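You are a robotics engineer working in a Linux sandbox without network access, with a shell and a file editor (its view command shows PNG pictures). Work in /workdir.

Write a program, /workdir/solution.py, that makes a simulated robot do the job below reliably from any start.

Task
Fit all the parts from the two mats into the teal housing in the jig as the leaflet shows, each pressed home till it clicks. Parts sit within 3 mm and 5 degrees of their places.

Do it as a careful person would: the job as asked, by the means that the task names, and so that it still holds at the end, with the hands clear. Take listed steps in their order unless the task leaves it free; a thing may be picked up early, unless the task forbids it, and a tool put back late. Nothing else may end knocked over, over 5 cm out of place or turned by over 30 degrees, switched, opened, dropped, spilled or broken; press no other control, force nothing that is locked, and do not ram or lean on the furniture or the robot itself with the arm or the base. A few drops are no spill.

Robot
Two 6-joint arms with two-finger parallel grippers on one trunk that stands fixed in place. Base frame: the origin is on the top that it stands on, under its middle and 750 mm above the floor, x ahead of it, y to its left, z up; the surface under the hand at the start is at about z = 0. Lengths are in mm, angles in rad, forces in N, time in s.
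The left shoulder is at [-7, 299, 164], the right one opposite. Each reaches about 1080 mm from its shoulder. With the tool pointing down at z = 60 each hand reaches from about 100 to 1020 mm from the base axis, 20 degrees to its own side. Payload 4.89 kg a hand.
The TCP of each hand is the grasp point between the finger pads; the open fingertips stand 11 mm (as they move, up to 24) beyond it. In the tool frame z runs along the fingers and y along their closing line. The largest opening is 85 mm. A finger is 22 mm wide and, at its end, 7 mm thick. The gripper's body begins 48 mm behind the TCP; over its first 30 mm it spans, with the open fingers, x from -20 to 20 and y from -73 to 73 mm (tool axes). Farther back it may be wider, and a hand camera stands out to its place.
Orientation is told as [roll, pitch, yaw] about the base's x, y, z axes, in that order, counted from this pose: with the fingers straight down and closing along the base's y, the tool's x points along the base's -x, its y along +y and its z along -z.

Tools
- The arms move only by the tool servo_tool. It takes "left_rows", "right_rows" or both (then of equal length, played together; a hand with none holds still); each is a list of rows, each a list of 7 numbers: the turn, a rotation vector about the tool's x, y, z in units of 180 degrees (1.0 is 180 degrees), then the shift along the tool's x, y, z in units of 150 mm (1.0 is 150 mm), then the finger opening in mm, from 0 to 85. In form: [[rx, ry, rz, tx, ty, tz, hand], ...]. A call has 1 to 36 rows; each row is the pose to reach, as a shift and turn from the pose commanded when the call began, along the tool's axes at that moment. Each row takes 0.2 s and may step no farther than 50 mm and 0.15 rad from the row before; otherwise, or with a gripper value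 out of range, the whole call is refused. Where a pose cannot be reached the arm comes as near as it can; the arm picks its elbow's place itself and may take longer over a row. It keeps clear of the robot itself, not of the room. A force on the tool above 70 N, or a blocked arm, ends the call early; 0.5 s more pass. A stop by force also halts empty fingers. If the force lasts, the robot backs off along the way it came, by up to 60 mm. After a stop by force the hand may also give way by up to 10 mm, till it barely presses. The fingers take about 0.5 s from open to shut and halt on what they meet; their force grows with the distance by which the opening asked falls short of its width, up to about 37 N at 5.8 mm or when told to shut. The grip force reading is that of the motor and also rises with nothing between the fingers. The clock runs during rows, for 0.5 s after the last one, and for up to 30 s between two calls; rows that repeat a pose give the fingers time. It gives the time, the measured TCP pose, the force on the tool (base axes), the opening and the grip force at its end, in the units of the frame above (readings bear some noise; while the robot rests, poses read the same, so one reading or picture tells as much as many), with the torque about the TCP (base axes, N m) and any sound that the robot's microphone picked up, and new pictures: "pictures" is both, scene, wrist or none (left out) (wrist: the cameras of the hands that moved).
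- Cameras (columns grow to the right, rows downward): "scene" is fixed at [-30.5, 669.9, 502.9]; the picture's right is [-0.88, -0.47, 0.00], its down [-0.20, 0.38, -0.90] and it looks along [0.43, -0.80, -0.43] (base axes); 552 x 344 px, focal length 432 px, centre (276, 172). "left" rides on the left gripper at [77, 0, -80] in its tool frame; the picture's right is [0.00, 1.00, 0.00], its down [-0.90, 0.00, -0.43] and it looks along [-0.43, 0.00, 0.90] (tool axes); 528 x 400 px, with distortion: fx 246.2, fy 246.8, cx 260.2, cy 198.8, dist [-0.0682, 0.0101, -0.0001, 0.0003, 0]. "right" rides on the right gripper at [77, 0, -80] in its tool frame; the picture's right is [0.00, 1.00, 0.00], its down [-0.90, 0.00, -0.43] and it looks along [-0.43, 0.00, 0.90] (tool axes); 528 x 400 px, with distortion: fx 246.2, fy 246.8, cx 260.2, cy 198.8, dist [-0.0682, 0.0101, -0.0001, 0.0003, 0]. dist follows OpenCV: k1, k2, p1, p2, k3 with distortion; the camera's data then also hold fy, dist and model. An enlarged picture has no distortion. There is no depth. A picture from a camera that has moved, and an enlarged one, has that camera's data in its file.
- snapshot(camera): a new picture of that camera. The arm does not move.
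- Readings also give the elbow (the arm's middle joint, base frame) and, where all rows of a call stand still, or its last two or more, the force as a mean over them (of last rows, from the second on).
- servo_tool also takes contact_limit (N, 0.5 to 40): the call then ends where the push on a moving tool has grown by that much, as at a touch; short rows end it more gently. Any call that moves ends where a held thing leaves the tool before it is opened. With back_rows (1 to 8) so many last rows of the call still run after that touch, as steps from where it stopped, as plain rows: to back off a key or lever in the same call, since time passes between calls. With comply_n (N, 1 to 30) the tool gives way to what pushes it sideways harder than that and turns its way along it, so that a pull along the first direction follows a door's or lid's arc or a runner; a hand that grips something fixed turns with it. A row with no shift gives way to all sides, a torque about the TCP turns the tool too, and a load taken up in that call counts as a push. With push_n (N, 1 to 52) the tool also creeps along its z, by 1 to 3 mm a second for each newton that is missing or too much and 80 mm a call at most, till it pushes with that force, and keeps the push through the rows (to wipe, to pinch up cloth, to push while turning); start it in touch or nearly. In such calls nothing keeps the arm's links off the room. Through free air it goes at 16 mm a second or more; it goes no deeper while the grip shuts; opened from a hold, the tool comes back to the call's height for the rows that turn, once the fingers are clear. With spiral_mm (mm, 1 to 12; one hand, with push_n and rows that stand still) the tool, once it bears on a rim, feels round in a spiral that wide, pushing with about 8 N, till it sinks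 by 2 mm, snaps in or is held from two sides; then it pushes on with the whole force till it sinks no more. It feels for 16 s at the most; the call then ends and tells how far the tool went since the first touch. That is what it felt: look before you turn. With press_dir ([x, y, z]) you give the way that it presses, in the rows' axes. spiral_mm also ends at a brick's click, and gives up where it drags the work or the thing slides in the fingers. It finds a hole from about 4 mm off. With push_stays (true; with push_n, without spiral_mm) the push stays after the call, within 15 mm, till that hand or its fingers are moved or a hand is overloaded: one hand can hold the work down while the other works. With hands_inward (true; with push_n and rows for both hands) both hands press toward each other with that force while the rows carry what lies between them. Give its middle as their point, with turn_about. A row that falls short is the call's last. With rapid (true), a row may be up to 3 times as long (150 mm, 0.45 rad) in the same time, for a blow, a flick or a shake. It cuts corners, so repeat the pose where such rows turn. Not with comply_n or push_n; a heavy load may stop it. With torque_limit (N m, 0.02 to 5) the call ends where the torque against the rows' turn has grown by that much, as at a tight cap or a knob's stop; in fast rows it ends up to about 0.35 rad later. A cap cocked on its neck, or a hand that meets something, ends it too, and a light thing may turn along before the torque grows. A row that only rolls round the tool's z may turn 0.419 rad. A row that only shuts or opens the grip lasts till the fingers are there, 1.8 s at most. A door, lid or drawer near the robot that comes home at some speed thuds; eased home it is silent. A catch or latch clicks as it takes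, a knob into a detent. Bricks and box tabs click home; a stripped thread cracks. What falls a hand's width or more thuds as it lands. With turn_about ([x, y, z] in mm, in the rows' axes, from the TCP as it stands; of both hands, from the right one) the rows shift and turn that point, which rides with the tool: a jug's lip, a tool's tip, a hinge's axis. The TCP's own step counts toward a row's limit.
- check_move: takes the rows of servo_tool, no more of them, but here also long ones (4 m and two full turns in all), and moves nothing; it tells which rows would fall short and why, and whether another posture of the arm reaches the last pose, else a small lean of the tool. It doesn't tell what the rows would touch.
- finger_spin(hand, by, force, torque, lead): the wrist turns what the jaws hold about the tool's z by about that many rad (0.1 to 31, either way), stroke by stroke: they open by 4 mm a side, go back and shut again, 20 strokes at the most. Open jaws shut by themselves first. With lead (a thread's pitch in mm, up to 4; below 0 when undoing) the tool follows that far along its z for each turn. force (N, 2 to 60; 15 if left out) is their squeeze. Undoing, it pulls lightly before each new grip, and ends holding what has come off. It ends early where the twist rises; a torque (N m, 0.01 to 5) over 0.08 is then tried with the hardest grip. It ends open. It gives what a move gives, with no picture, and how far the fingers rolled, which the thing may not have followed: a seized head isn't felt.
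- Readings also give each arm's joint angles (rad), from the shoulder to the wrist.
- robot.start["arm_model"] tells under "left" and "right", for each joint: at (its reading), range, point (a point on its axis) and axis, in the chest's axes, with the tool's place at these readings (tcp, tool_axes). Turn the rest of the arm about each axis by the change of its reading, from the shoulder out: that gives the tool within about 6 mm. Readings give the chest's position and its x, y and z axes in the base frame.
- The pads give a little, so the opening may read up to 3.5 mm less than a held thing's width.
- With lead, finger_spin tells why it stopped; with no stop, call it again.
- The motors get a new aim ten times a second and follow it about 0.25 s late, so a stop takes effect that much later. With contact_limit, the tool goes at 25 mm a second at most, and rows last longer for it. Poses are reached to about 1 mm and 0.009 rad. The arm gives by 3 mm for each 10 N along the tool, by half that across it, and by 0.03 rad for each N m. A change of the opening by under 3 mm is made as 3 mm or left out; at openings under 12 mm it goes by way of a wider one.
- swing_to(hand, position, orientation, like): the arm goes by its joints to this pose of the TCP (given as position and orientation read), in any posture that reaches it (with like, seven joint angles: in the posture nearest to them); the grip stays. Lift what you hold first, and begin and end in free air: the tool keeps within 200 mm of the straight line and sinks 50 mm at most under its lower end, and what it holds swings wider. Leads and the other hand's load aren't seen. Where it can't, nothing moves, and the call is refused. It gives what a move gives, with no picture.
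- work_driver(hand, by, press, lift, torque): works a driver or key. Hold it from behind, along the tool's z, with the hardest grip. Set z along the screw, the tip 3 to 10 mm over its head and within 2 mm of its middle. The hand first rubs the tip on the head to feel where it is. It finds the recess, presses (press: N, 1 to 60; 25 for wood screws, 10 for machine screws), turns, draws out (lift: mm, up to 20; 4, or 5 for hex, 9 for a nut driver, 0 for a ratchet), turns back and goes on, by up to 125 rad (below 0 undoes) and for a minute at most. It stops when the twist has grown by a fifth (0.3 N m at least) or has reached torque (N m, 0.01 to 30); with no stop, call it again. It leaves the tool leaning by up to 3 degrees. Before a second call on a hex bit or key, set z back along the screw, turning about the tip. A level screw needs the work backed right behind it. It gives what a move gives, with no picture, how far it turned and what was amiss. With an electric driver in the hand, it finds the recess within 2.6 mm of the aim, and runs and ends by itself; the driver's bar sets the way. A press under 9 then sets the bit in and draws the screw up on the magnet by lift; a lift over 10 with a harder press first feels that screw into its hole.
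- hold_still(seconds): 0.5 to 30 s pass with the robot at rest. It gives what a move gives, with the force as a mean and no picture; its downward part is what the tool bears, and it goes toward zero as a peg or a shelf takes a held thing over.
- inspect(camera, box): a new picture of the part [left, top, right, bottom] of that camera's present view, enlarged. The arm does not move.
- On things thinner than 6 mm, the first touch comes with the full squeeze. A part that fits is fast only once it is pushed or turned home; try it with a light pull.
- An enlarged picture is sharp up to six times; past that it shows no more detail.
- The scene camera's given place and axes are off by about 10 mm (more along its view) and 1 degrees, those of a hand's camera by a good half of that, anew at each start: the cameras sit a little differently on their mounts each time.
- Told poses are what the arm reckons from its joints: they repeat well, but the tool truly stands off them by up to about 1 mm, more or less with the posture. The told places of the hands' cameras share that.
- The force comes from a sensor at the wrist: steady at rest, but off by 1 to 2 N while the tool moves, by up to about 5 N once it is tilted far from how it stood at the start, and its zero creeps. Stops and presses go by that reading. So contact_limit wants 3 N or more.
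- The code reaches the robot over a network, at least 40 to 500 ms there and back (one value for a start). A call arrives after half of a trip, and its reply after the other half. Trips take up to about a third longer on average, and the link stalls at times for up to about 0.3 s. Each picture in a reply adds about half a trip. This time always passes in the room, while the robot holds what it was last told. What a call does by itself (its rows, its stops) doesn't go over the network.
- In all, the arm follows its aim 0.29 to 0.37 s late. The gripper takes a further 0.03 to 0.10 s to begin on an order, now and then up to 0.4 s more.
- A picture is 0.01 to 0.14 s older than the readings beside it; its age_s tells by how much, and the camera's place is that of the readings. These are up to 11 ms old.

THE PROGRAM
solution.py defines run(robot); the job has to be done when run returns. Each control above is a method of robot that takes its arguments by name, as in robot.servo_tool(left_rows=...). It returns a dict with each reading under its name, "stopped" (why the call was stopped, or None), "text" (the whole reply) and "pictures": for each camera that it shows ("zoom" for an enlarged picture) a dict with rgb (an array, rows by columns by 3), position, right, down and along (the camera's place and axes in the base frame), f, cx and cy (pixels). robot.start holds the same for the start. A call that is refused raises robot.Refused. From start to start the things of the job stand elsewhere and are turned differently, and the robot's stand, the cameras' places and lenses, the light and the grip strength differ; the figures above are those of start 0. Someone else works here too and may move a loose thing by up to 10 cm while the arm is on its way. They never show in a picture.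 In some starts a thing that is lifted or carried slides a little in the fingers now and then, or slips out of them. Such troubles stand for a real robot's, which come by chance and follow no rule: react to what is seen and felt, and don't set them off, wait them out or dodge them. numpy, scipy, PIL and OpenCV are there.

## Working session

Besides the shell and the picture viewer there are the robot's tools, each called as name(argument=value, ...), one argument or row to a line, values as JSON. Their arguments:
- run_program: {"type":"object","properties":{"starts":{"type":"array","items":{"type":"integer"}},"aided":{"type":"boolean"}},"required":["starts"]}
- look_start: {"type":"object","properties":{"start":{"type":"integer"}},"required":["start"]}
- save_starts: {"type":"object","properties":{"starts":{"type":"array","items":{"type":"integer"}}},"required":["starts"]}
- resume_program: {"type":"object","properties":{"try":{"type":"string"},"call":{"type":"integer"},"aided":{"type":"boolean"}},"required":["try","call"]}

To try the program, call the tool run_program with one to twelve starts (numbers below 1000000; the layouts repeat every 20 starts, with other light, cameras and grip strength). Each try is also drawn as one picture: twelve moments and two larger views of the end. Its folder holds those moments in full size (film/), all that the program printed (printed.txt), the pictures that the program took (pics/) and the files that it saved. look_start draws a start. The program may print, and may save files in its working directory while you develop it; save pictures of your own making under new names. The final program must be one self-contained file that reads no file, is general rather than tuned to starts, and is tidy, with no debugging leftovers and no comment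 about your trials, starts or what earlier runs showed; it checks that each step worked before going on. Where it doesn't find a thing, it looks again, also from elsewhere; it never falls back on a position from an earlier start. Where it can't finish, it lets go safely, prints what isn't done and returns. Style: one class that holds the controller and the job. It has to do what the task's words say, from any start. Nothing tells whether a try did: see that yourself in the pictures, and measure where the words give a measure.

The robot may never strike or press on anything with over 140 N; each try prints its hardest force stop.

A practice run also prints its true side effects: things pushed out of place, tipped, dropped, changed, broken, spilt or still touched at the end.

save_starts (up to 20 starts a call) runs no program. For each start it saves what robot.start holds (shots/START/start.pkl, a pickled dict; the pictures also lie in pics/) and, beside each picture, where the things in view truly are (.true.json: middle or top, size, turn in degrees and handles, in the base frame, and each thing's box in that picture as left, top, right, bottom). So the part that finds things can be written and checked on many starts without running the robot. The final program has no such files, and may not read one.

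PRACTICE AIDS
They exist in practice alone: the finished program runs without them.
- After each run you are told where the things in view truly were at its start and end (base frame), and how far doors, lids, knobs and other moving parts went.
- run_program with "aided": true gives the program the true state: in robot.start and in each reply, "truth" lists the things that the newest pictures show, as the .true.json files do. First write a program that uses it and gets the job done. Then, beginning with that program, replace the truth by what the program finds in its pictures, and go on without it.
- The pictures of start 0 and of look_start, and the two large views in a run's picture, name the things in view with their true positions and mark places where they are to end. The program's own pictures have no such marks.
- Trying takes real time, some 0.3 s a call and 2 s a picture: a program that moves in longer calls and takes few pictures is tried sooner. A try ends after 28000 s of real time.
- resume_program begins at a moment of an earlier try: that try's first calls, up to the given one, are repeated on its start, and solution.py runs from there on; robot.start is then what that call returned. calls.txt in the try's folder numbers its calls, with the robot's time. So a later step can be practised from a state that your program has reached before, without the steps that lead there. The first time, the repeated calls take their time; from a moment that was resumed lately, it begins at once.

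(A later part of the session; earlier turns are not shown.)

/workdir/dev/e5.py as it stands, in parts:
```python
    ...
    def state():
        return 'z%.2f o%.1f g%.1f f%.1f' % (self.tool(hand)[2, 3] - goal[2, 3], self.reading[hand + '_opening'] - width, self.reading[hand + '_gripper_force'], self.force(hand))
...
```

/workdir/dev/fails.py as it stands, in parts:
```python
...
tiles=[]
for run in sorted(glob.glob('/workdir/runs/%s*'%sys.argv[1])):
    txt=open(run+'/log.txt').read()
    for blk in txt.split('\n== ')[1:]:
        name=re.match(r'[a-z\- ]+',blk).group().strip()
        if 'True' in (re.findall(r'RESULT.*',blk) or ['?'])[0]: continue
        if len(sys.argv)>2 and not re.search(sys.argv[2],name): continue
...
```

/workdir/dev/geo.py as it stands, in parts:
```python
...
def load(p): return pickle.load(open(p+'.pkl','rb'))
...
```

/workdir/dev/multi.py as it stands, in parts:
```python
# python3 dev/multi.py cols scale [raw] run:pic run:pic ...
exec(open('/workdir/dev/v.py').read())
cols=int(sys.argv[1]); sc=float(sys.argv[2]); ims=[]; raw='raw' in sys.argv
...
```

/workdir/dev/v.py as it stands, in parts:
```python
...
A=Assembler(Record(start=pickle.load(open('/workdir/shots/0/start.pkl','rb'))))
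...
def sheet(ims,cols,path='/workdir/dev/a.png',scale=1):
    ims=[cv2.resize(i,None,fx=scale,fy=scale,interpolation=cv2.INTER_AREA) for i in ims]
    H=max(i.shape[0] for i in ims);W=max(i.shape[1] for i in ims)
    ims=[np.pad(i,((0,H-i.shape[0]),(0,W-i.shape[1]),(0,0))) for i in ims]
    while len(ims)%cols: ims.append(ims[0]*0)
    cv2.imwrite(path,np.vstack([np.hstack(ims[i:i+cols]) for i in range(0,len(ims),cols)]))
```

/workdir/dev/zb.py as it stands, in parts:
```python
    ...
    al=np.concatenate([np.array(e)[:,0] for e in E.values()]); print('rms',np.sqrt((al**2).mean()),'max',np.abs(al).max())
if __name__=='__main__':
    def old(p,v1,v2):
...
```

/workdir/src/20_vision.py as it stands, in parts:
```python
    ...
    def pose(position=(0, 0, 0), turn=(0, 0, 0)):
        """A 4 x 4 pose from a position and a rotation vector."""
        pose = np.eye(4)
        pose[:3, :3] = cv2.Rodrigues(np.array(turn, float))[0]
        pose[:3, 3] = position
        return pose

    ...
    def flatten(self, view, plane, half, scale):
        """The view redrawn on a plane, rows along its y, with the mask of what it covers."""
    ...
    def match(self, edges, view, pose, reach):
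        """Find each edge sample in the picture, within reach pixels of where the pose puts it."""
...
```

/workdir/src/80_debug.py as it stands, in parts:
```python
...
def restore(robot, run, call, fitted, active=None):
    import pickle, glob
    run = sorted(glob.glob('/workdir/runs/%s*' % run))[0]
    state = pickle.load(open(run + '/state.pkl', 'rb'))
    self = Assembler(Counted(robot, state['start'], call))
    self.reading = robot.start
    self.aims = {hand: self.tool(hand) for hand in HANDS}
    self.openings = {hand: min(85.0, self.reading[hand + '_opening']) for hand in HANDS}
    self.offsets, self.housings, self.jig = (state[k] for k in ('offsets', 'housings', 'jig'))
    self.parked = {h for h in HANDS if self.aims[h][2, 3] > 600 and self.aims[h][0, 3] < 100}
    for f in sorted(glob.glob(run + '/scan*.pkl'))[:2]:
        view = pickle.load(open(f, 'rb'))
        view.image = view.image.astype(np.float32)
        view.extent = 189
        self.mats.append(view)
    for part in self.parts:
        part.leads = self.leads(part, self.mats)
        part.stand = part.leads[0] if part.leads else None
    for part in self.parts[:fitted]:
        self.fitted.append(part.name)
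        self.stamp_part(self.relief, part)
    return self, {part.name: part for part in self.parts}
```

run_program(
  starts=[1,2,3,4,6,7],
  aided=true,
)

```text
start 1: the program ran to its end; ended at 2165 s after 1312 calls; force stops 0; side effects: none; picture: runs/036_start1/film.png
truly, at the start (base frame, mm): main camera middle [416.0, 91.0, 15.0], turned -92.0 degrees; wide-angle camera middle [418.0, 145.0, 14.0], turned -92.0 degrees; earpiece speaker middle [419.0, 197.0, 14.0], turned -92.0 degrees; selfie camera middle [421.0, 245.0, 14.0], turned -92.0 degrees; headphone socket middle [343.0, 249.0, 14.0], turned -92.0 degrees; mainboard middle [416.0, -244.0, 13.0], turned -89.0 degrees; battery pack middle [328.0, 104.0, 14.0], turned -92.0 degrees; side key module middle [331.0, -279.0, 13.0], turned -89.0 degrees; aerial module middle [332.0, -327.0, 13.0], turned -89.0 degrees; buzzer motor middle [234.0, 153.0, 13.0], turned -92.0 degrees; loudspeaker middle [232.0, 97.0, 14.0], turned -92.0 degrees; charging board middle [226.0, -249.0, 14.0], turned -89.0 degrees; card reader middle [418.0, -312.0, 12.0], turned -89.0 degrees; shield can middle [419.0, -366.0, 12.0], turned -89.0 degrees; charging coil middle [341.0, 188.0, 12.0], turned -92.0 degrees; link board middle [320.0, -231.0, 12.0], turned -89.0 degrees
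truly, at the end (base frame, mm): main camera middle [417.0, 91.0, 15.0], turned -92.0 degrees; wide-angle camera middle [418.0, 145.0, 14.0], turned -92.0 degrees; earpiece speaker middle [420.0, 197.0, 14.0], turned -92.0 degrees; selfie camera middle [422.0, 245.0, 14.0], turned -92.0 degrees; headphone socket middle [344.0, 255.0, 7.0], turned -92.0 degrees; mainboard middle [416.0, -244.0, 13.0], turned -89.0 degrees; battery pack middle [329.0, 104.0, 14.0], turned -92.0 degrees; side key module middle [331.0, -279.0, 13.0], turned -89.0 degrees; aerial module middle [332.0, -327.0, 13.0], turned -89.0 degrees; buzzer motor middle [235.0, 153.0, 13.0], turned -92.0 degrees; loudspeaker middle [233.0, 97.0, 14.0], turned -92.0 degrees; charging board middle [226.0, -249.0, 14.0], turned -89.0 degrees; charging coil middle [339.0, 185.0, 12.0], turned -91.0 degrees; link board middle [151.0, -88.0, 1.0], turned 0.0 degrees; short cover plate middle [235.0, -331.0, 12.0], turned -89.0 degrees; long cover plate middle [237.0, 231.0, 12.0], turned -92.0 degrees

start 2: the program ran to its end; ended at 1545 s after 1087 calls; force stops 0; side effects: none; picture: runs/036_start2/film.png
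truly, at the start (base frame, mm): main camera middle [414.0, 160.0, 15.0], turned -80.0 degrees; wide-angle camera middle [405.0, 213.0, 14.0], turned -80.0 degrees; earpiece speaker middle [396.0, 265.0, 14.0], turned -80.0 degrees; selfie camera middle [388.0, 312.0, 14.0], turned -80.0 degrees; mainboard middle [351.0, -163.0, 13.0], turned -82.0 degrees; battery pack middle [325.0, 155.0, 14.0], turned -80.0 degrees; side key module middle [270.0, -206.0, 13.0], turned -82.0 degrees; aerial module middle [276.0, -254.0, 13.0], turned -82.0 degrees; buzzer motor middle [223.0, 185.0, 13.0], turned -80.0 degrees; loudspeaker middle [232.0, 130.0, 14.0], turned -80.0 degrees; card reader middle [360.0, -231.0, 12.0], turned -82.0 degrees; shield can middle [367.0, -284.0, 12.0], turned -82.0 degrees; charging coil middle [321.0, 240.0, 12.0], turned -80.0 degrees; link board middle [254.0, -160.0, 12.0], turned -82.0 degrees; long cover plate middle [210.0, 262.0, 12.0], turned -80.0 degrees; leaflet middle [614.0, -20.0, 133.0], turned -90.0 degrees
truly, at the end (base frame, mm):

start 3: the program ran to its end; ended at 1491 s after 1104 calls; force stops 0; side effects: none; picture: runs/036_start3/film.png
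truly, at the start (base frame, mm): main camera middle [390.0, 18.0, 15.0], turned -95.0 degrees; wide-angle camera middle [395.0, 71.0, 14.0], turned -95.0 degrees; earpiece speaker middle [400.0, 123.0, 14.0], turned -95.0 degrees; selfie camera middle [404.0, 171.0, 14.0], turned -95.0 degrees; headphone socket middle [327.0, 180.0, 14.0], turned -95.0 degrees; mainboard middle [386.0, -297.0, 13.0], turned -100.0 degrees; battery pack middle [303.0, 36.0, 14.0], turned -95.0 degrees; side key module middle [296.0, -313.0, 13.0], turned -100.0 degrees; aerial module middle [287.0, -361.0, 13.0], turned -100.0 degrees; buzzer motor middle [212.0, 90.0, 13.0], turned -95.0 degrees; loudspeaker middle [207.0, 35.0, 14.0], turned -95.0 degrees; charging board middle [199.0, -264.0, 14.0], turned -100.0 degrees; card reader middle [374.0, -364.0, 12.0], turned -100.0 degrees; shield can middle [365.0, -417.0, 12.0], turned -100.0 degrees; charging coil middle [321.0, 118.0, 12.0], turned -95.0 degrees; link board middle [295.0, -264.0, 12.0], turned -100.0 degrees
truly, at the end (base frame, mm): main camera middle [390.0, 18.0, 15.0], turned -95.0 degrees; wide-angle camera middle [395.0, 71.0, 14.0], turned -95.0 degrees; earpiece speaker middle [400.0, 123.0, 14.0], turned -95.0 degrees; selfie camera middle [404.0, 171.0, 14.0], turned -95.0 degrees; headphone socket middle [327.0, 180.0, 14.0], turned -95.0 degrees; mainboard middle [386.0, -297.0, 13.0], turned -100.0 degrees; battery pack middle [303.0, 36.0, 14.0], turned -95.0 degrees; side key module middle [296.0, -313.0, 13.0], turned -100.0 degrees; aerial module middle [287.0, -361.0, 13.0], turned -100.0 degrees; buzzer motor middle [212.0, 90.0, 13.0], turned -95.0 degrees; loudspeaker middle [207.0, 35.0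, 14.0], turned -95.0 degrees; charging board middle [199.0, -264.0, 14.0], turned -100.0 degrees; charging coil middle [321.0, 118.0, 12.0], turned -95.0 degrees; link board middle [146.0, -138.0, 1.0], turned 2.0 degrees; short cover plate middle [87.0, -73.0, 1.0], turned -90.0 degrees; long cover plate middle [219.0, 168.0, 12.0], turned -95.0 degrees

start 4: the program ran to its end; ended at 2255 s after 1296 calls; force stops 0; side effects: none; picture: runs/036_start4/film.png
truly, at the start (base frame, mm): main camera middle [395.0, 87.0, 15.0], turned -86.0 degrees; wide-angle camera middle [392.0, 141.0, 14.0], turned -86.0 degrees; earpiece speaker middle [389.0, 193.0, 14.0], turned -86.0 degrees; selfie camera middle [386.0, 241.0, 14.0], turned -86.0 degrees; headphone socket middle [308.0, 238.0, 14.0], turned -86.0 degrees; mainboard middle [402.0, -221.0, 13.0], turned -91.0 degrees; battery pack middle [307.0, 91.0, 14.0], turned -86.0 degrees; side key module middle [315.0, -251.0, 13.0], turned -91.0 degrees; aerial module middle [314.0, -299.0, 13.0], turned -91.0 degrees; buzzer motor middle [208.0, 131.0, 13.0], turned -86.0 degrees; loudspeaker middle [211.0, 76.0, 14.0], turned -86.0 degrees; charging board middle [212.0, -216.0, 14.0], turned -91.0 degrees; card reader middle [400.0, -289.0, 12.0], turned -91.0 degrees; shield can middle [399.0, -343.0, 12.0], turned -91.0 degrees; charging coil middle [311.0, 176.0, 12.0], turned -86.0 degrees; link board middle [307.0, -203.0, 12.0], turned -91.0 degrees
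truly, at the end (base frame, mm): earpiece speaker middle [397.0, 192.0, 14.0], turned -88.0 degrees; selfie camera middle [394.0, 239.0, 14.0], turned -87.0 degrees; headphone socket middle [316.0, 243.0, 7.0], turned -87.0 degrees; mainboard middle [402.0, -221.0, 13.0], turned -91.0 degrees; battery pack middle [313.0, 91.0, 14.0], turned -87.0 degrees; side key module middle [315.0, -251.0, 13.0], turned -91.0 degrees; aerial module middle [314.0, -299.0, 13.0], turned -91.0 degrees; buzzer motor middle [215.0, 132.0, 13.0], turned -87.0 degrees; loudspeaker middle [218.0, 77.0, 14.0], turned -87.0 degrees; charging board middle [212.0, -216.0, 14.0], turned -91.0 degrees; charging coil middle [325.0, 180.0, 12.0], turned -89.0 degrees; link board middle [173.0, -58.0, 1.0], turned 0.0 degrees; short cover plate middle [216.0, -298.0, 12.0], turned -91.0 degrees; long cover plate middle [211.0, 210.0, 12.0], turned -87.0 degrees; parts mat middle [306.0, 153.0, 6.0], turned -87.0 degrees; teal housing middle [308.0, -70.0, 15.0], turned -90.0 degrees

start 6: the program ran to its end; ended at 1197 s after 868 calls; force stops 0; side effects: none; picture: runs/036_start6/film.png
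truly, at the start (base frame, mm): main camera middle [422.0, 193.0, 15.0], turned -95.0 degrees; wide-angle camera middle [427.0, 246.0, 14.0], turned -95.0 degrees; earpiece speaker middle [431.0, 298.0, 14.0], turned -95.0 degrees; selfie camera middle [434.0, 346.0, 14.0], turned -95.0 degrees; headphone socket middle [357.0, 354.0, 14.0], turned -95.0 degrees; mainboard middle [359.0, -129.0, 13.0], turned -106.0 degrees; battery pack middle [335.0, 209.0, 14.0], turned -95.0 degrees; side key module middle [267.0, -136.0, 13.0], turned -106.0 degrees; aerial module middle [254.0, -182.0, 13.0], turned -106.0 degrees; buzzer motor middle [243.0, 263.0, 13.0], turned -95.0 degrees; loudspeaker middle [239.0, 207.0, 14.0], turned -95.0 degrees; charging board middle [176.0, -76.0, 14.0], turned -106.0 degrees; charging coil middle [352.0, 292.0, 12.0], turned -95.0 degrees; link board middle [271.0, -87.0, 12.0], turned -106.0 degrees; long cover plate middle [249.0, 341.0, 12.0], turned -95.0 degrees; leaflet middle [614.0, 30.0, 133.0], turned -90.0 degrees
truly, at the end (base frame, mm): main camera middle [422.0, 193.0, 15.0], turned -95.0 degrees; wide-angle camera middle [427.0, 246.0, 14.0], turned -95.0 degrees; earpiece speaker middle [431.0, 298.0, 14.0], turned -95.0 degrees; selfie camera middle [434.0, 346.0, 14.0], turned -95.0 degrees; headphone socket middle [357.0, 354.0, 14.0], turned -95.0 degrees; mainboard middle [359.0, -130.0, 13.0], turned -106.0 degrees; battery pack middle [335.0, 209.0, 14.0], turned -95.0 degrees; side key module middle [267.0, -136.0, 13.0], turned -106.0 degrees; charging board middle [176.0, -76.0, 14.0], turned -106.0 degrees; charging coil middle [352.0, 292.0, 12.0], turned -95.0 degrees; link board middle [161.0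, 23.0, 5.0], turned -8.0 degrees; long cover plate middle [95.0, 84.0, 1.0], turned -90.0 degrees; teal housing middle [308.0, 30.0, 15.0], turned -90.0 degrees; parts mat middle [252.0, -165.0, 6.0], turned -106.0 degrees; parts mat middle [336.0, 272.0, 6.0], turned -95.0 degrees; scuffed housing middle [473.0, 30.0, 5.0], turned 3.0 degrees

start 7: the program ran to its end; ended at 1522 s after 1109 calls; force stops 0; side effects: none; picture: runs/036_start7/film.png
truly, at the start (base frame, mm): main camera middle [397.0, 161.0, 15.0], turned -93.0 degrees; wide-angle camera middle [401.0, 215.0, 14.0], turned -93.0 degrees; earpiece speaker middle [404.0, 267.0, 14.0], turned -93.0 degrees; selfie camera middle [407.0, 315.0, 14.0], turned -93.0 degrees; headphone socket middle [329.0, 322.0, 14.0], turned -93.0 degrees; mainboard middle [347.0, -153.0, 13.0], turned -99.0 degrees; battery pack middle [310.0, 177.0, 14.0], turned -93.0 degrees; side key module middle [257.0, -172.0, 13.0], turned -99.0 degrees; aerial module middle [250.0, -219.0, 13.0], turned -99.0 degrees; buzzer motor middle [217.0, 228.0, 13.0], turned -93.0 degrees; loudspeaker middle [214.0, 173.0, 14.0], turned -93.0 degrees; charging board middle [159.0, -125.0, 14.0], turned -99.0 degrees; card reader middle [337.0, -220.0, 12.0], turned -99.0 degrees; shield can middle [329.0, -274.0, 12.0], turned -99.0 degrees; charging coil middle [325.0, 260.0, 12.0], turned -93.0 degrees; link board middle [254.0, -123.0, 12.0], turned -99.0 degrees
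truly, at the end (base frame, mm): main camera middle [397.0, 161.0, 15.0], turned -93.0 degrees; wide-angle camera middle [401.0, 215.0, 14.0], turned -93.0 degrees; earpiece speaker middle [404.0, 267.0, 14.0], turned -93.0 degrees; selfie camera middle [407.0, 315.0, 14.0], turned -93.0 degrees; headphone socket middle [329.0, 322.0, 14.0], turned -93.0 degrees; battery pack middle [310.0, 177.0, 14.0], turned -93.0 degrees; buzzer motor middle [217.0, 228.0, 13.0], turned -93.0 degrees; loudspeaker middle [214.0, 173.0, 14.0], turned -93.0 degrees; charging board middle [159.0, -125.0, 14.0], turned -99.0 degrees; charging coil middle [86.0, 81.0, 1.0], turned -91.0 degrees; link board middle [155.0, 23.0, 1.0], turned -1.0 degrees; short cover plate middle [153.0, -207.0, 12.0], turned -99.0 degrees; long cover plate middle [222.0, 306.0, 12.0], turned -93.0 degrees; teal housing middle [308.0, 30.0, 15.0], turned -90.0 degrees; parts mat middle [310.0, 239.0, 6.0], turned -93.0 degrees; parts mat middle [247.0, -203.0, 6.0], turned -99.0 degrees
```

```bash
cd /workdir; grep -h TRIAL runs/036*/log.txt | python3 -c "
import sys,re,collections,numpy as np
T=collections.defaultdict(list)
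for l in sys.stdin:
    m=re.match(r'TRIAL (.*) w (\S+) pitch (\S+) sq (\S+) push (\S+) off (\S+) \| touch (\S+) (\S+) \| shut \[(.*?)\] \| up \[(.*?)\] \[(.*?)\]',l)
    name,w,p,s,u,o,f0,z0,a,b,c=m.groups()
    a,b,c=(np.array(x.split(),float) for x in (a,b,c))
    T[('link' if 'link' in name else 'plate',o,p,s,u)].append('%s%.0f:%.1f/%.0f>%.1f/%.0f'%(name[0],float(w),a[0],a[1],c[0],c[1]))
for k in sorted(T): print(k,' '.join(T[k]))
"; grep -E 'NOPICK|LOST|NOREACH' runs/036*/log.txt | uniq -c
```

```text
('link', '0', '0.00', '2.00', '0') l9:-2.6/0>-2.1/0 l9:0.3/8>-0.3/8 l9:-3.1/0>-3.1/0 l9:-2.7/0>-2.3/0 l9:-1.7/0>-1.7/0 l9:-0.9/0>-0.9/0
('link', '0', '0.00', '2.00', '2') l9:-0.9/0>-0.9/0 l9:0.3/7>-0.3/6 l9:-2.2/0>-2.2/0 l9:-1.4/0>-1.0/0 l9:-1.9/0>-1.9/0
('link', '0', '0.00', '3.00', '0') l9:-5.1/1>-3.7/0 l9:-0.3/14>-0.3/14 l9:-4.7/0>-3.4/0 l9:-3.3/0>-2.9/0 l9:-5.9/0>-3.7/0
('link', '0', '0.00', '3.00', '2') l9:-3.0/0>-3.0/0 l9:-0.3/8>-0.3/8 l9:-2.5/1>-2.5/0 l9:-3.8/1>-3.8/0 l9:-3.1/0>-3.4/0
('link', '0', '0.00', '4.50', '0') l9:-9.0/2>-5.3/0 l9:-9.0/2>-4.9/0 l9:-5.9/0>-5.9/0 l9:-6.9/0>-4.6/0 l9:-8.7/1>-3.7/0
('link', '0', '0.00', '4.50', '2') l9:-3.7/0>-3.7/0 l9:0.3/16>-0.3/16 l9:-7.1/0>-5.0/0 l9:-5.4/0>-5.4/0 l9:-8.2/0>-4.5/0 l9:-5.9/0>-4.7/0
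('link', '0', '0.15', '2.00', '0') l9:-0.9/2>-0.9/3 l9:-0.3/8>-0.3/8 l9:-1.9/4>-1.9/4 l9:-1.0/2>-1.0/3 l9:-2.6/0>-2.6/0 l9:-1.2/0>-1.2/0
('link', '0', '0.15', '2.00', '2') l9:-2.1/0>-2.1/0 l9:-0.3/6>-0.3/6 l9:-0.9/4>-1.2/4 l9:-1.0/2>-1.0/2 l9:2.5/0>-1.2/6
('link', '0', '0.15', '3.00', '0') l9:-2.1/0>-2.1/0 l9:-0.3/14>-0.3/12 l9:-3.1/4>-4.3/0 l9:-3.8/0>-3.8/0 l9:-3.1/0>-3.1/0 l9:-9.0/3>-3.7/0
('link', '0', '0.15', '3.00', '2') l9:-1.9/6>-1.9/6 l9:-0.3/14>-0.3/13 l9:-3.1/0>-3.1/0 l9:-3.3/0>-3.3/0 l9:-4.2/0>-3.7/0 l9:-1.9/2>-1.9/2
('link', '0', '0.15', '4.50', '0') l9:-9.0/0>-5.1/0 l9:-2.6/5>-2.6/5 l9:-3.7/4>-4.7/0 l9:-5.0/0>-5.0/0 l9:-7.1/6>-5.0/0
('link', '0', '0.15', '4.50', '2') l9:-8.3/1>-5.1/0 l9:-0.3/20>-0.3/20 l9:-5.0/0>-5.0/0 l9:-5.0/0>-5.0/0 l9:-6.5/11>-7.9/9 l9:-5.0/0>-5.0/0
('link', '0', '0.40', '2.00', '0') l9:-3.0/0>-2.6/0 l9:-0.3/7>-0.3/6 l9:-0.9/3>-0.9/4 l9:-7.7/1>-2.9/0 l9:-0.9/11>-1.7/8 l9:-0.9/2>-0.9/2
('link', '0', '0.40', '2.00', '2') l9:-2.1/0>-2.1/0 l9:-0.3/6>-0.3/5 l9:-0.9/4>-0.9/4 l9:-1.4/4>-1.4/5 l9:-0.9/3>-0.9/3 l9:-0.9/3>-0.9/3
('link', '0', '0.40', '3.00', '0') l9:-3.0/0>-3.0/0 l9:-0.3/7>-0.3/8 l9:-1.2/5>-1.2/5 l9:-5.4/0>-3.8/0 l9:-3.4/0>-3.4/0
('link', '0', '0.40', '3.00', '2') l9:-3.0/0>-3.0/0 l9:-0.3/9>-0.3/9 l9:-2.2/7>-2.2/6 l9:-3.8/0>-3.8/0 l9:-3.1/9>-3.4/0
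('link', '0', '0.40', '4.50', '0') l9:-9.0/6>-4.6/0 l9:-0.3/15>-0.3/15 l9:-9.0/0>-5.0/0 l9:-5.4/0>-5.0/0 l9:-6.2/5>-5.1/0 l9:-1.9/9>-5.0/0
('link', '0', '0.40', '4.50', '2') l9:-3.7/0>-3.7/0 l9:-0.3/18>-0.3/17 l9:-5.0/0>-5.0/0 l9:-9.0/26>-5.0/0 l9:-5.3/2>-5.3/0
('link', '45', '0.00', '3.00', '0') l9:-0.3/29>-0.3/29 l9:0.3/13>0.3/13 l9:0.3/12>0.3/12 l9:0.2/22>0.2/22 l9:-0.3/28>-0.3/28 l9:0.3/15>-3.7/0
('link', '45', '0.00', '3.00', '2') l9:-0.3/28>-0.3/28 l9:0.3/8>0.3/9 l9:-0.3/12>-0.3/11 l9:0.2/19>-0.2/19 l9:0.3/15>0.3/16
('link', '45', '0.00', '4.50', '0') l9:-0.3/26>-0.3/26 l9:0.3/17>0.3/17 l9:0.3/17>0.3/16 l9:0.2/22>-5.0/0 l9:-0.3/31>-0.3/30 l9:0.3/15>0.3/16
('link', '45', '0.00', '4.50', '2') l9:-0.3/31>-0.3/32 l9:0.3/17>0.3/17 l9:-0.3/18>-0.3/18 l9:0.2/26>0.2/26 l9:-0.3/31>-0.3/31 l9:0.3/14>0.3/14
('link', '45', '0.30', '3.00', '0') l9:-0.3/24>-0.3/25 l9:-0.3/13>-0.3/12 l9:-0.3/12>-0.3/12 l9:-0.2/17>-0.2/17 l9:-0.3/24>-0.3/24 l9:-0.3/15>-0.3/16
('link', '45', '0.30', '3.00', '2') l9:-0.3/29>-0.3/29 l9:-0.3/12>-0.3/13 l9:-0.3/10>-0.3/12 l9:-0.2/13>-0.2/12 l9:-0.3/13>-0.3/13
('link', '45', '0.30', '4.50', '0') l9:-0.3/25>-0.3/25 l9:-0.3/31>-0.3/30 l9:-0.3/18>-0.3/18 l9:-0.2/26>-0.2/27 l9:-0.3/14>-0.3/13
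('link', '45', '0.30', '4.50', '2') l9:-0.3/30>-0.3/30 l9:-0.3/20>-0.3/20 l9:-0.3/29>-0.3/28 l9:-0.2/21>-0.2/20 l9:-0.3/22>-0.3/22 l9:-0.3/14>-0.3/13
('plate', '0', '0.00', '2.00', '0') c40:0.0/6>0.0/7 s42:-2.0/1>-2.0/0 s42:-2.3/1>-2.3/0 c44:-0.3/8>-0.3/8 l21:-1.9/0>-1.9/0 c44:-4.0/3>-2.1/0
('plate', '0', '0.00', '2.00', '2') c44:-0.1/6>-0.1/6 s19:-2.5/0>-2.5/0 s19:-2.2/0>-2.2/0 c40:-0.3/8>-0.3/7 l21:-1.9/0>-1.9/0 c44:-1.5/1>-1.5/0
('plate', '0', '0.00', '3.00', '0') c40:-0.4/13>-0.4/13 s42:-4.9/2>-2.0/0 s19:-3.2/1>-3.2/0 c44:-0.3/10>-0.3/11 l21:-2.8/0>-2.8/0 c40:-3.7/3>-1.6/0
('plate', '0', '0.00', '3.00', '2') c40:-0.4/15>-0.4/15 s19:-2.8/0>-2.8/0 s42:-4.5/0>-4.5/0 c44:0.1/11>0.1/12 l62:-2.9/1>-2.9/0 c40:-3.1/0>-2.8/0
('plate', '0', '0.00', '4.50', '0') c44:-0.3/22>-0.3/21 s42:-5.2/1>-5.5/0 s42:-5.1/0>-5.1/0 c40:-0.3/18>-0.3/18 l21:-4.2/0>-4.2/0 c40:-3.1/3>-4.4/0
('plate', '0', '0.00', '4.50', '2') c40:-0.4/24>-0.4/24 s19:-4.8/0>-4.8/0 s19:-4.1/0>-4.1/0 c40:-0.1/18>-0.1/18 l62:-4.3/0>-4.3/0 c40:-4.0/0>-4.0/0
('plate', '0', '0.15', '2.00', '0') c44:-0.1/10>-0.1/10 s19:-1.6/0>-1.6/0 s19:-1.0/2>-1.0/3 c40:-0.1/8>-0.1/8 l21:-1.1/2>-1.1/2 c44:-0.3/4>-0.3/4
('plate', '0', '0.15', '2.00', '2') c40:-0.4/5>-0.4/5 s19:-2.2/0>-2.2/0 s19:-1.0/3>-1.0/3 c44:0.1/5>0.1/5 l21:-1.4/8>-1.4/8 c40:-0.3/3>-0.3/4
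('plate', '0', '0.15', '3.00', '0') c44:-0.1/13>-0.1/13 s42:-0.8/6>-1.1/5 s19:-1.3/6>-1.3/5 c40:-0.1/11>-0.1/11 l62:-0.7/10>-0.4/9 c44:-0.3/7>-0.3/7
('plate', '0', '0.15', '3.00', '2') c44:-0.3/12>-0.3/11 s42:-1.1/4>-1.1/4 s19:-1.6/6>-2.2/5 c44:0.1/10>0.1/11 l21:-1.1/6>-1.1/6 c40:-0.3/7>-0.3/7
('plate', '0', '0.15', '4.50', '0') c40:0.0/25>0.0/25 s42:-4.3/0>-4.0/0 s42:-6.0/3>-3.6/0 c44:0.1/17>0.1/17 l21:-2.2/9>-2.2/8 c44:-0.3/11>-0.3/11
('plate', '0', '0.15', '4.50', '2') c40:0.0/25>0.0/26 s19:-1.3/11>-1.3/11 s19:-1.3/9>-1.3/10 c44:0.1/18>0.1/17 l62:-6.3/2>-4.0/0 c40:-0.3/12>-0.3/12
('plate', '0', '0.40', '2.00', '0') c44:-0.1/9>-0.1/9 s42:-0.8/2>-0.8/3 c44:0.1/8>0.1/8 l62:-0.7/7>-1.2/6 c40:0.0/5>0.0/5
('plate', '0', '0.40', '2.00', '2') c44:-0.1/9>-0.1/8 s42:-0.8/5>-0.8/5 s19:-2.2/0>-2.2/0 c44:-0.3/4>-0.3/4 l21:-2.2/8>-2.2/6 c44:-0.3/3>-0.3/3
('plate', '0', '0.40', '3.00', '0') c44:-0.1/13>-0.1/13 s42:-0.8/6>-1.1/5 s19:-1.3/7>-1.3/6 c40:-0.1/12>-0.1/11 l21:-2.8/0>-2.8/0 c40:-0.3/8>-0.3/8
('plate', '0', '0.40', '3.00', '2') c40:0.0/13>0.0/14 s42:-3.1/0>-3.1/0 s42:-1.1/5>-1.1/5 c40:-0.1/11>-0.1/11 l62:-0.4/8>-0.4/9 c40:-0.3/8>-0.3/8
('plate', '0', '0.40', '4.50', '0') c40:0.0/25>0.0/26 s42:-3.2/4>-3.9/0 c44:0.3/22>0.3/22 l62:-6.8/4>-4.9/0 c44:-0.3/13>-0.3/13
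('plate', '0', '0.40', '4.50', '2') c44:-0.1/24>-0.1/24 s42:-3.9/0>-3.9/0 c44:0.1/20>0.1/20 l62:-1.5/11>-5.2/0 c44:-0.3/13>-0.3/12
      3 runs/036_start2/log.txt:NOREACH
      1 runs/036_start6/log.txt:LOST link board
```

```bash
cd /workdir && grep -v TRIAL runs/036_start4/log.txt | grep -vE 'settle|peaks|force on the tool changed' | tail -42 | cut -c1-150
```

```text
  grasp [ 0.    0.   17.81] deg[ -0.  -0. -90.] 44.00
  bite 3.97 False -1.00
  grip 44.10 21.10 [0.5, -0.2, -0.6]
  look #63 c726 0.39 [315.66 174.92   1.47] deg[ 6.1 -2.5  5.1]
  look #68 c735 0.96 [313.13 175.82  12.18] deg[-0.3  0.3  3.6]
  look #69 c758 0.45 [313.59 177.3    7.49] deg[ 14.7 -17.9   3.3]
  look #70 c761 0.38 [320.34 178.25  -0.57] deg[-0.8 -1.9  3.2]
  look #75 c770 0.97 [312.87 176.35  12.38] deg[-0.5  0.2  3.7]
  look #76 c792 0.44 [316.32 174.53   3.68] deg[ 1.7 -1.1  3.8]
  look #81 c801 0.97 [314.05 176.26  12.3 ] deg[-0.4  0.4  3.4]
  look #82 c824 0.43 [315.53 179.65   3.69] deg[-2.2 -2.2  2.9]
  look #87 c833 0.97 [313.83 177.42  12.15] deg[-0.3  0.2  3.4]
  look #88 c856 0.39 [317.43 176.02   1.52] deg[ 7.1 -2.5  4.9]
  look #93 c865 0.97 [314.73 177.39  12.32] deg[-0.2  0.2  3.3]
  look #94 c888 0.39 [318.58 176.15   3.43] deg[-1.2  1.6  2.9]
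  look #99 c897 0.96 [316.25 177.53  12.09] deg[-0.4  0.3  3.1]
  look #100 c919 0.43 [318.99 176.59   3.85] deg[ 2.2 -1.6  3.3]
  look #105 c928 0.96 [316.94 178.19  12.2 ] deg[-0.2  0.4  2.8]
  look #106 c950 0.41 [318.7  180.7    2.51] deg[ 1.1 -5.5  2.9]
  look #111 c959 0.96 [317.09 179.12  12.02] deg[-0.4  0.4  2.7]
  look #112 c982 0.37 [320.32 177.69   1.59] deg[ 7.6 -1.9  4.1]
  look #117 c991 0.96 [317.98 179.01  12.24] deg[-0.3  0.3  2.5]
  look #118 c1014 0.44 [319.77 178.79   4.45] deg[ 3.  -7.2  3.3]
  look #123 c1023 0.95 [318.44 179.87  12.11] deg[-0.4  0.4  2.3]
  look #124 c1045 0.39 [322.21 178.41   1.39] deg[ 6.9 -2.5  3.9]
  look #129 c1054 0.95 [319.8  179.82  12.21] deg[-0.4  0.4  2.3]
  look #130 c1076 0.39 [323.26 178.33   3.21] deg[-2.6  2.9  1.7]
  look #135 c1085 0.94 [320.89 179.94  12.22] deg[-0.5  0.4  2.3]
  look #136 c1106 0.43 [324.25 176.72   3.57] deg[ 2.2 -1.8  1.9]
  look #141 c1115 0.95 [322.45 178.47  12.24] deg[-0.3  0.4  1.4]
  look #142 c1138 0.44 [323.3  181.05   4.09] deg[-2.7 -2.7  0.9]
  look #147 c1147 0.95 [321.83 178.95  12.07] deg[-0.4  0.2  1.6]
  look #148 c1168 0.39 [325.07 176.79   3.37] deg[-0.9  0.7  1.1]
  look #153 c1177 0.95 [322.79 178.47  12.2 ] deg[-0.3  0.3  1.3]
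  look #154 c1199 0.41 [325.14 180.93   2.53] deg[ 0.5 -6.   1.3]
  look #159 c1208 0.94 [323.68 179.    11.91] deg[-0.5  0.4  1.1]
  look #160 c1231 0.45 [326.73 177.24   3.39] deg[ 2.6 -2.7  1.6]
  look #161 c1234 0.40 [327.45 174.18   1.31] deg[-0.8 -0.8  0.8]
  look #166 c1243 0.96 [324.88 179.04  12.3 ] deg[-0.3  0.3  0.9]
  look #167 c1265 0.45 [327.5  177.77   3.79] deg[ 1.8 -1.6  1. ]
  look #168 c1268 0.43 [327.68 175.58   4.41] deg[-3.   1.5 -0.2]
  look #173 c1277 0.95 [325.8  179.54  12.19] deg[-0.3  0.4  0.6]
```

```bash
cd /workdir && ls runs/035_start3 | grep -v '^v[0-9]' | tr '\n' ' '; ls runs/035_start3/film | head -30 | tr '\n' ' '; cat > dev/fscan.py <<'E'
exec(open('/workdir/dev/v.py').read())
import re
def cases(prefix, only_failed=True):
    for run in sorted(glob.glob('/workdir/runs/%s*'%prefix)):
        txt=open(run+'/log.txt').read()
        scans=sorted(int(f[-7:-4]) for f in glob.glob(run+'/scan*.pkl'))
        for blk in txt.split('\n== ')[1:]:
            name=re.match(r'[a-z\- ]+',blk).group().strip()
            ok='True' in (re.findall(r'RESULT.*',blk) or ['?'])[0]
            if (ok and only_failed) or 'DROP' not in blk: continue
            n=int(re.findall(r'#(\d+)',blk.split('DROP')[0])[-1])
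            s=min(k for k in scans if k>n)
            v=pickle.load(open(run+'/scan%03d.pkl'%s,'rb')); v.image=v.image.astype(np.float32); A.offsets[v.hand]=v.offset
            v.jig=pickle.load(open(run+'/state.pkl','rb'))['jig']
            v.run=run; v.tag=run.split('start')[-1]+' '+name
            yield name,v
if __name__=='__main__':
    ims=[]
    for name,v in cases('035'):
        im,cov=A.flatten(v,A.pose((*v.point[:2],6)),int(95*2),2)
        im=im.astype(np.uint8)[...,::-1].copy(); cv2.putText(im,v.tag,(3,16),0,.6,(0,255,255),2); ims.append(im)
    sheet(ims[:24],6,scale=.85); sheet(ims[24:],6,'/workdir/dev/b.png',scale=.85)
E
python3 dev/fscan.py
```

```text
calls.txt film film.png log.txt pics printed.txt scan021.pkl scan026.pkl scan032.pkl scan043.pkl scan054.pkl scan064.pkl scan073.pkl scan084.pkl scan093.pkl scan101.pkl scan112.pkl scan124.pkl scan132.pkl scan143.pkl scan154.pkl scan160.pkl scan171.pkl scan184.pkl scan195.pkl scan201.pkl scan207.pkl scan213.pkl scan224.pkl scan228.pkl scan232.pkl scan238.pkl scan249.pkl scan260.pkl scan271.pkl scan282.pkl scan293.pkl scan299.pkl scan305.pkl scan311.pkl scan317.pkl scan323.pkl scan329.pkl scan337.pkl scan350.pkl scan356.pkl scan362.pkl scan368.pkl scan374.pkl scan380.pkl scan386.pkl solution.py state.pkl 00_0s.png 01_53s.png 02_103s.png 03_211s.png 04_334s.png 05_533s.png 06_879s.png 07_1086s.png 08_1337s.png 09_1646s.png 10_2024s.png 11_2489s.png 
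```

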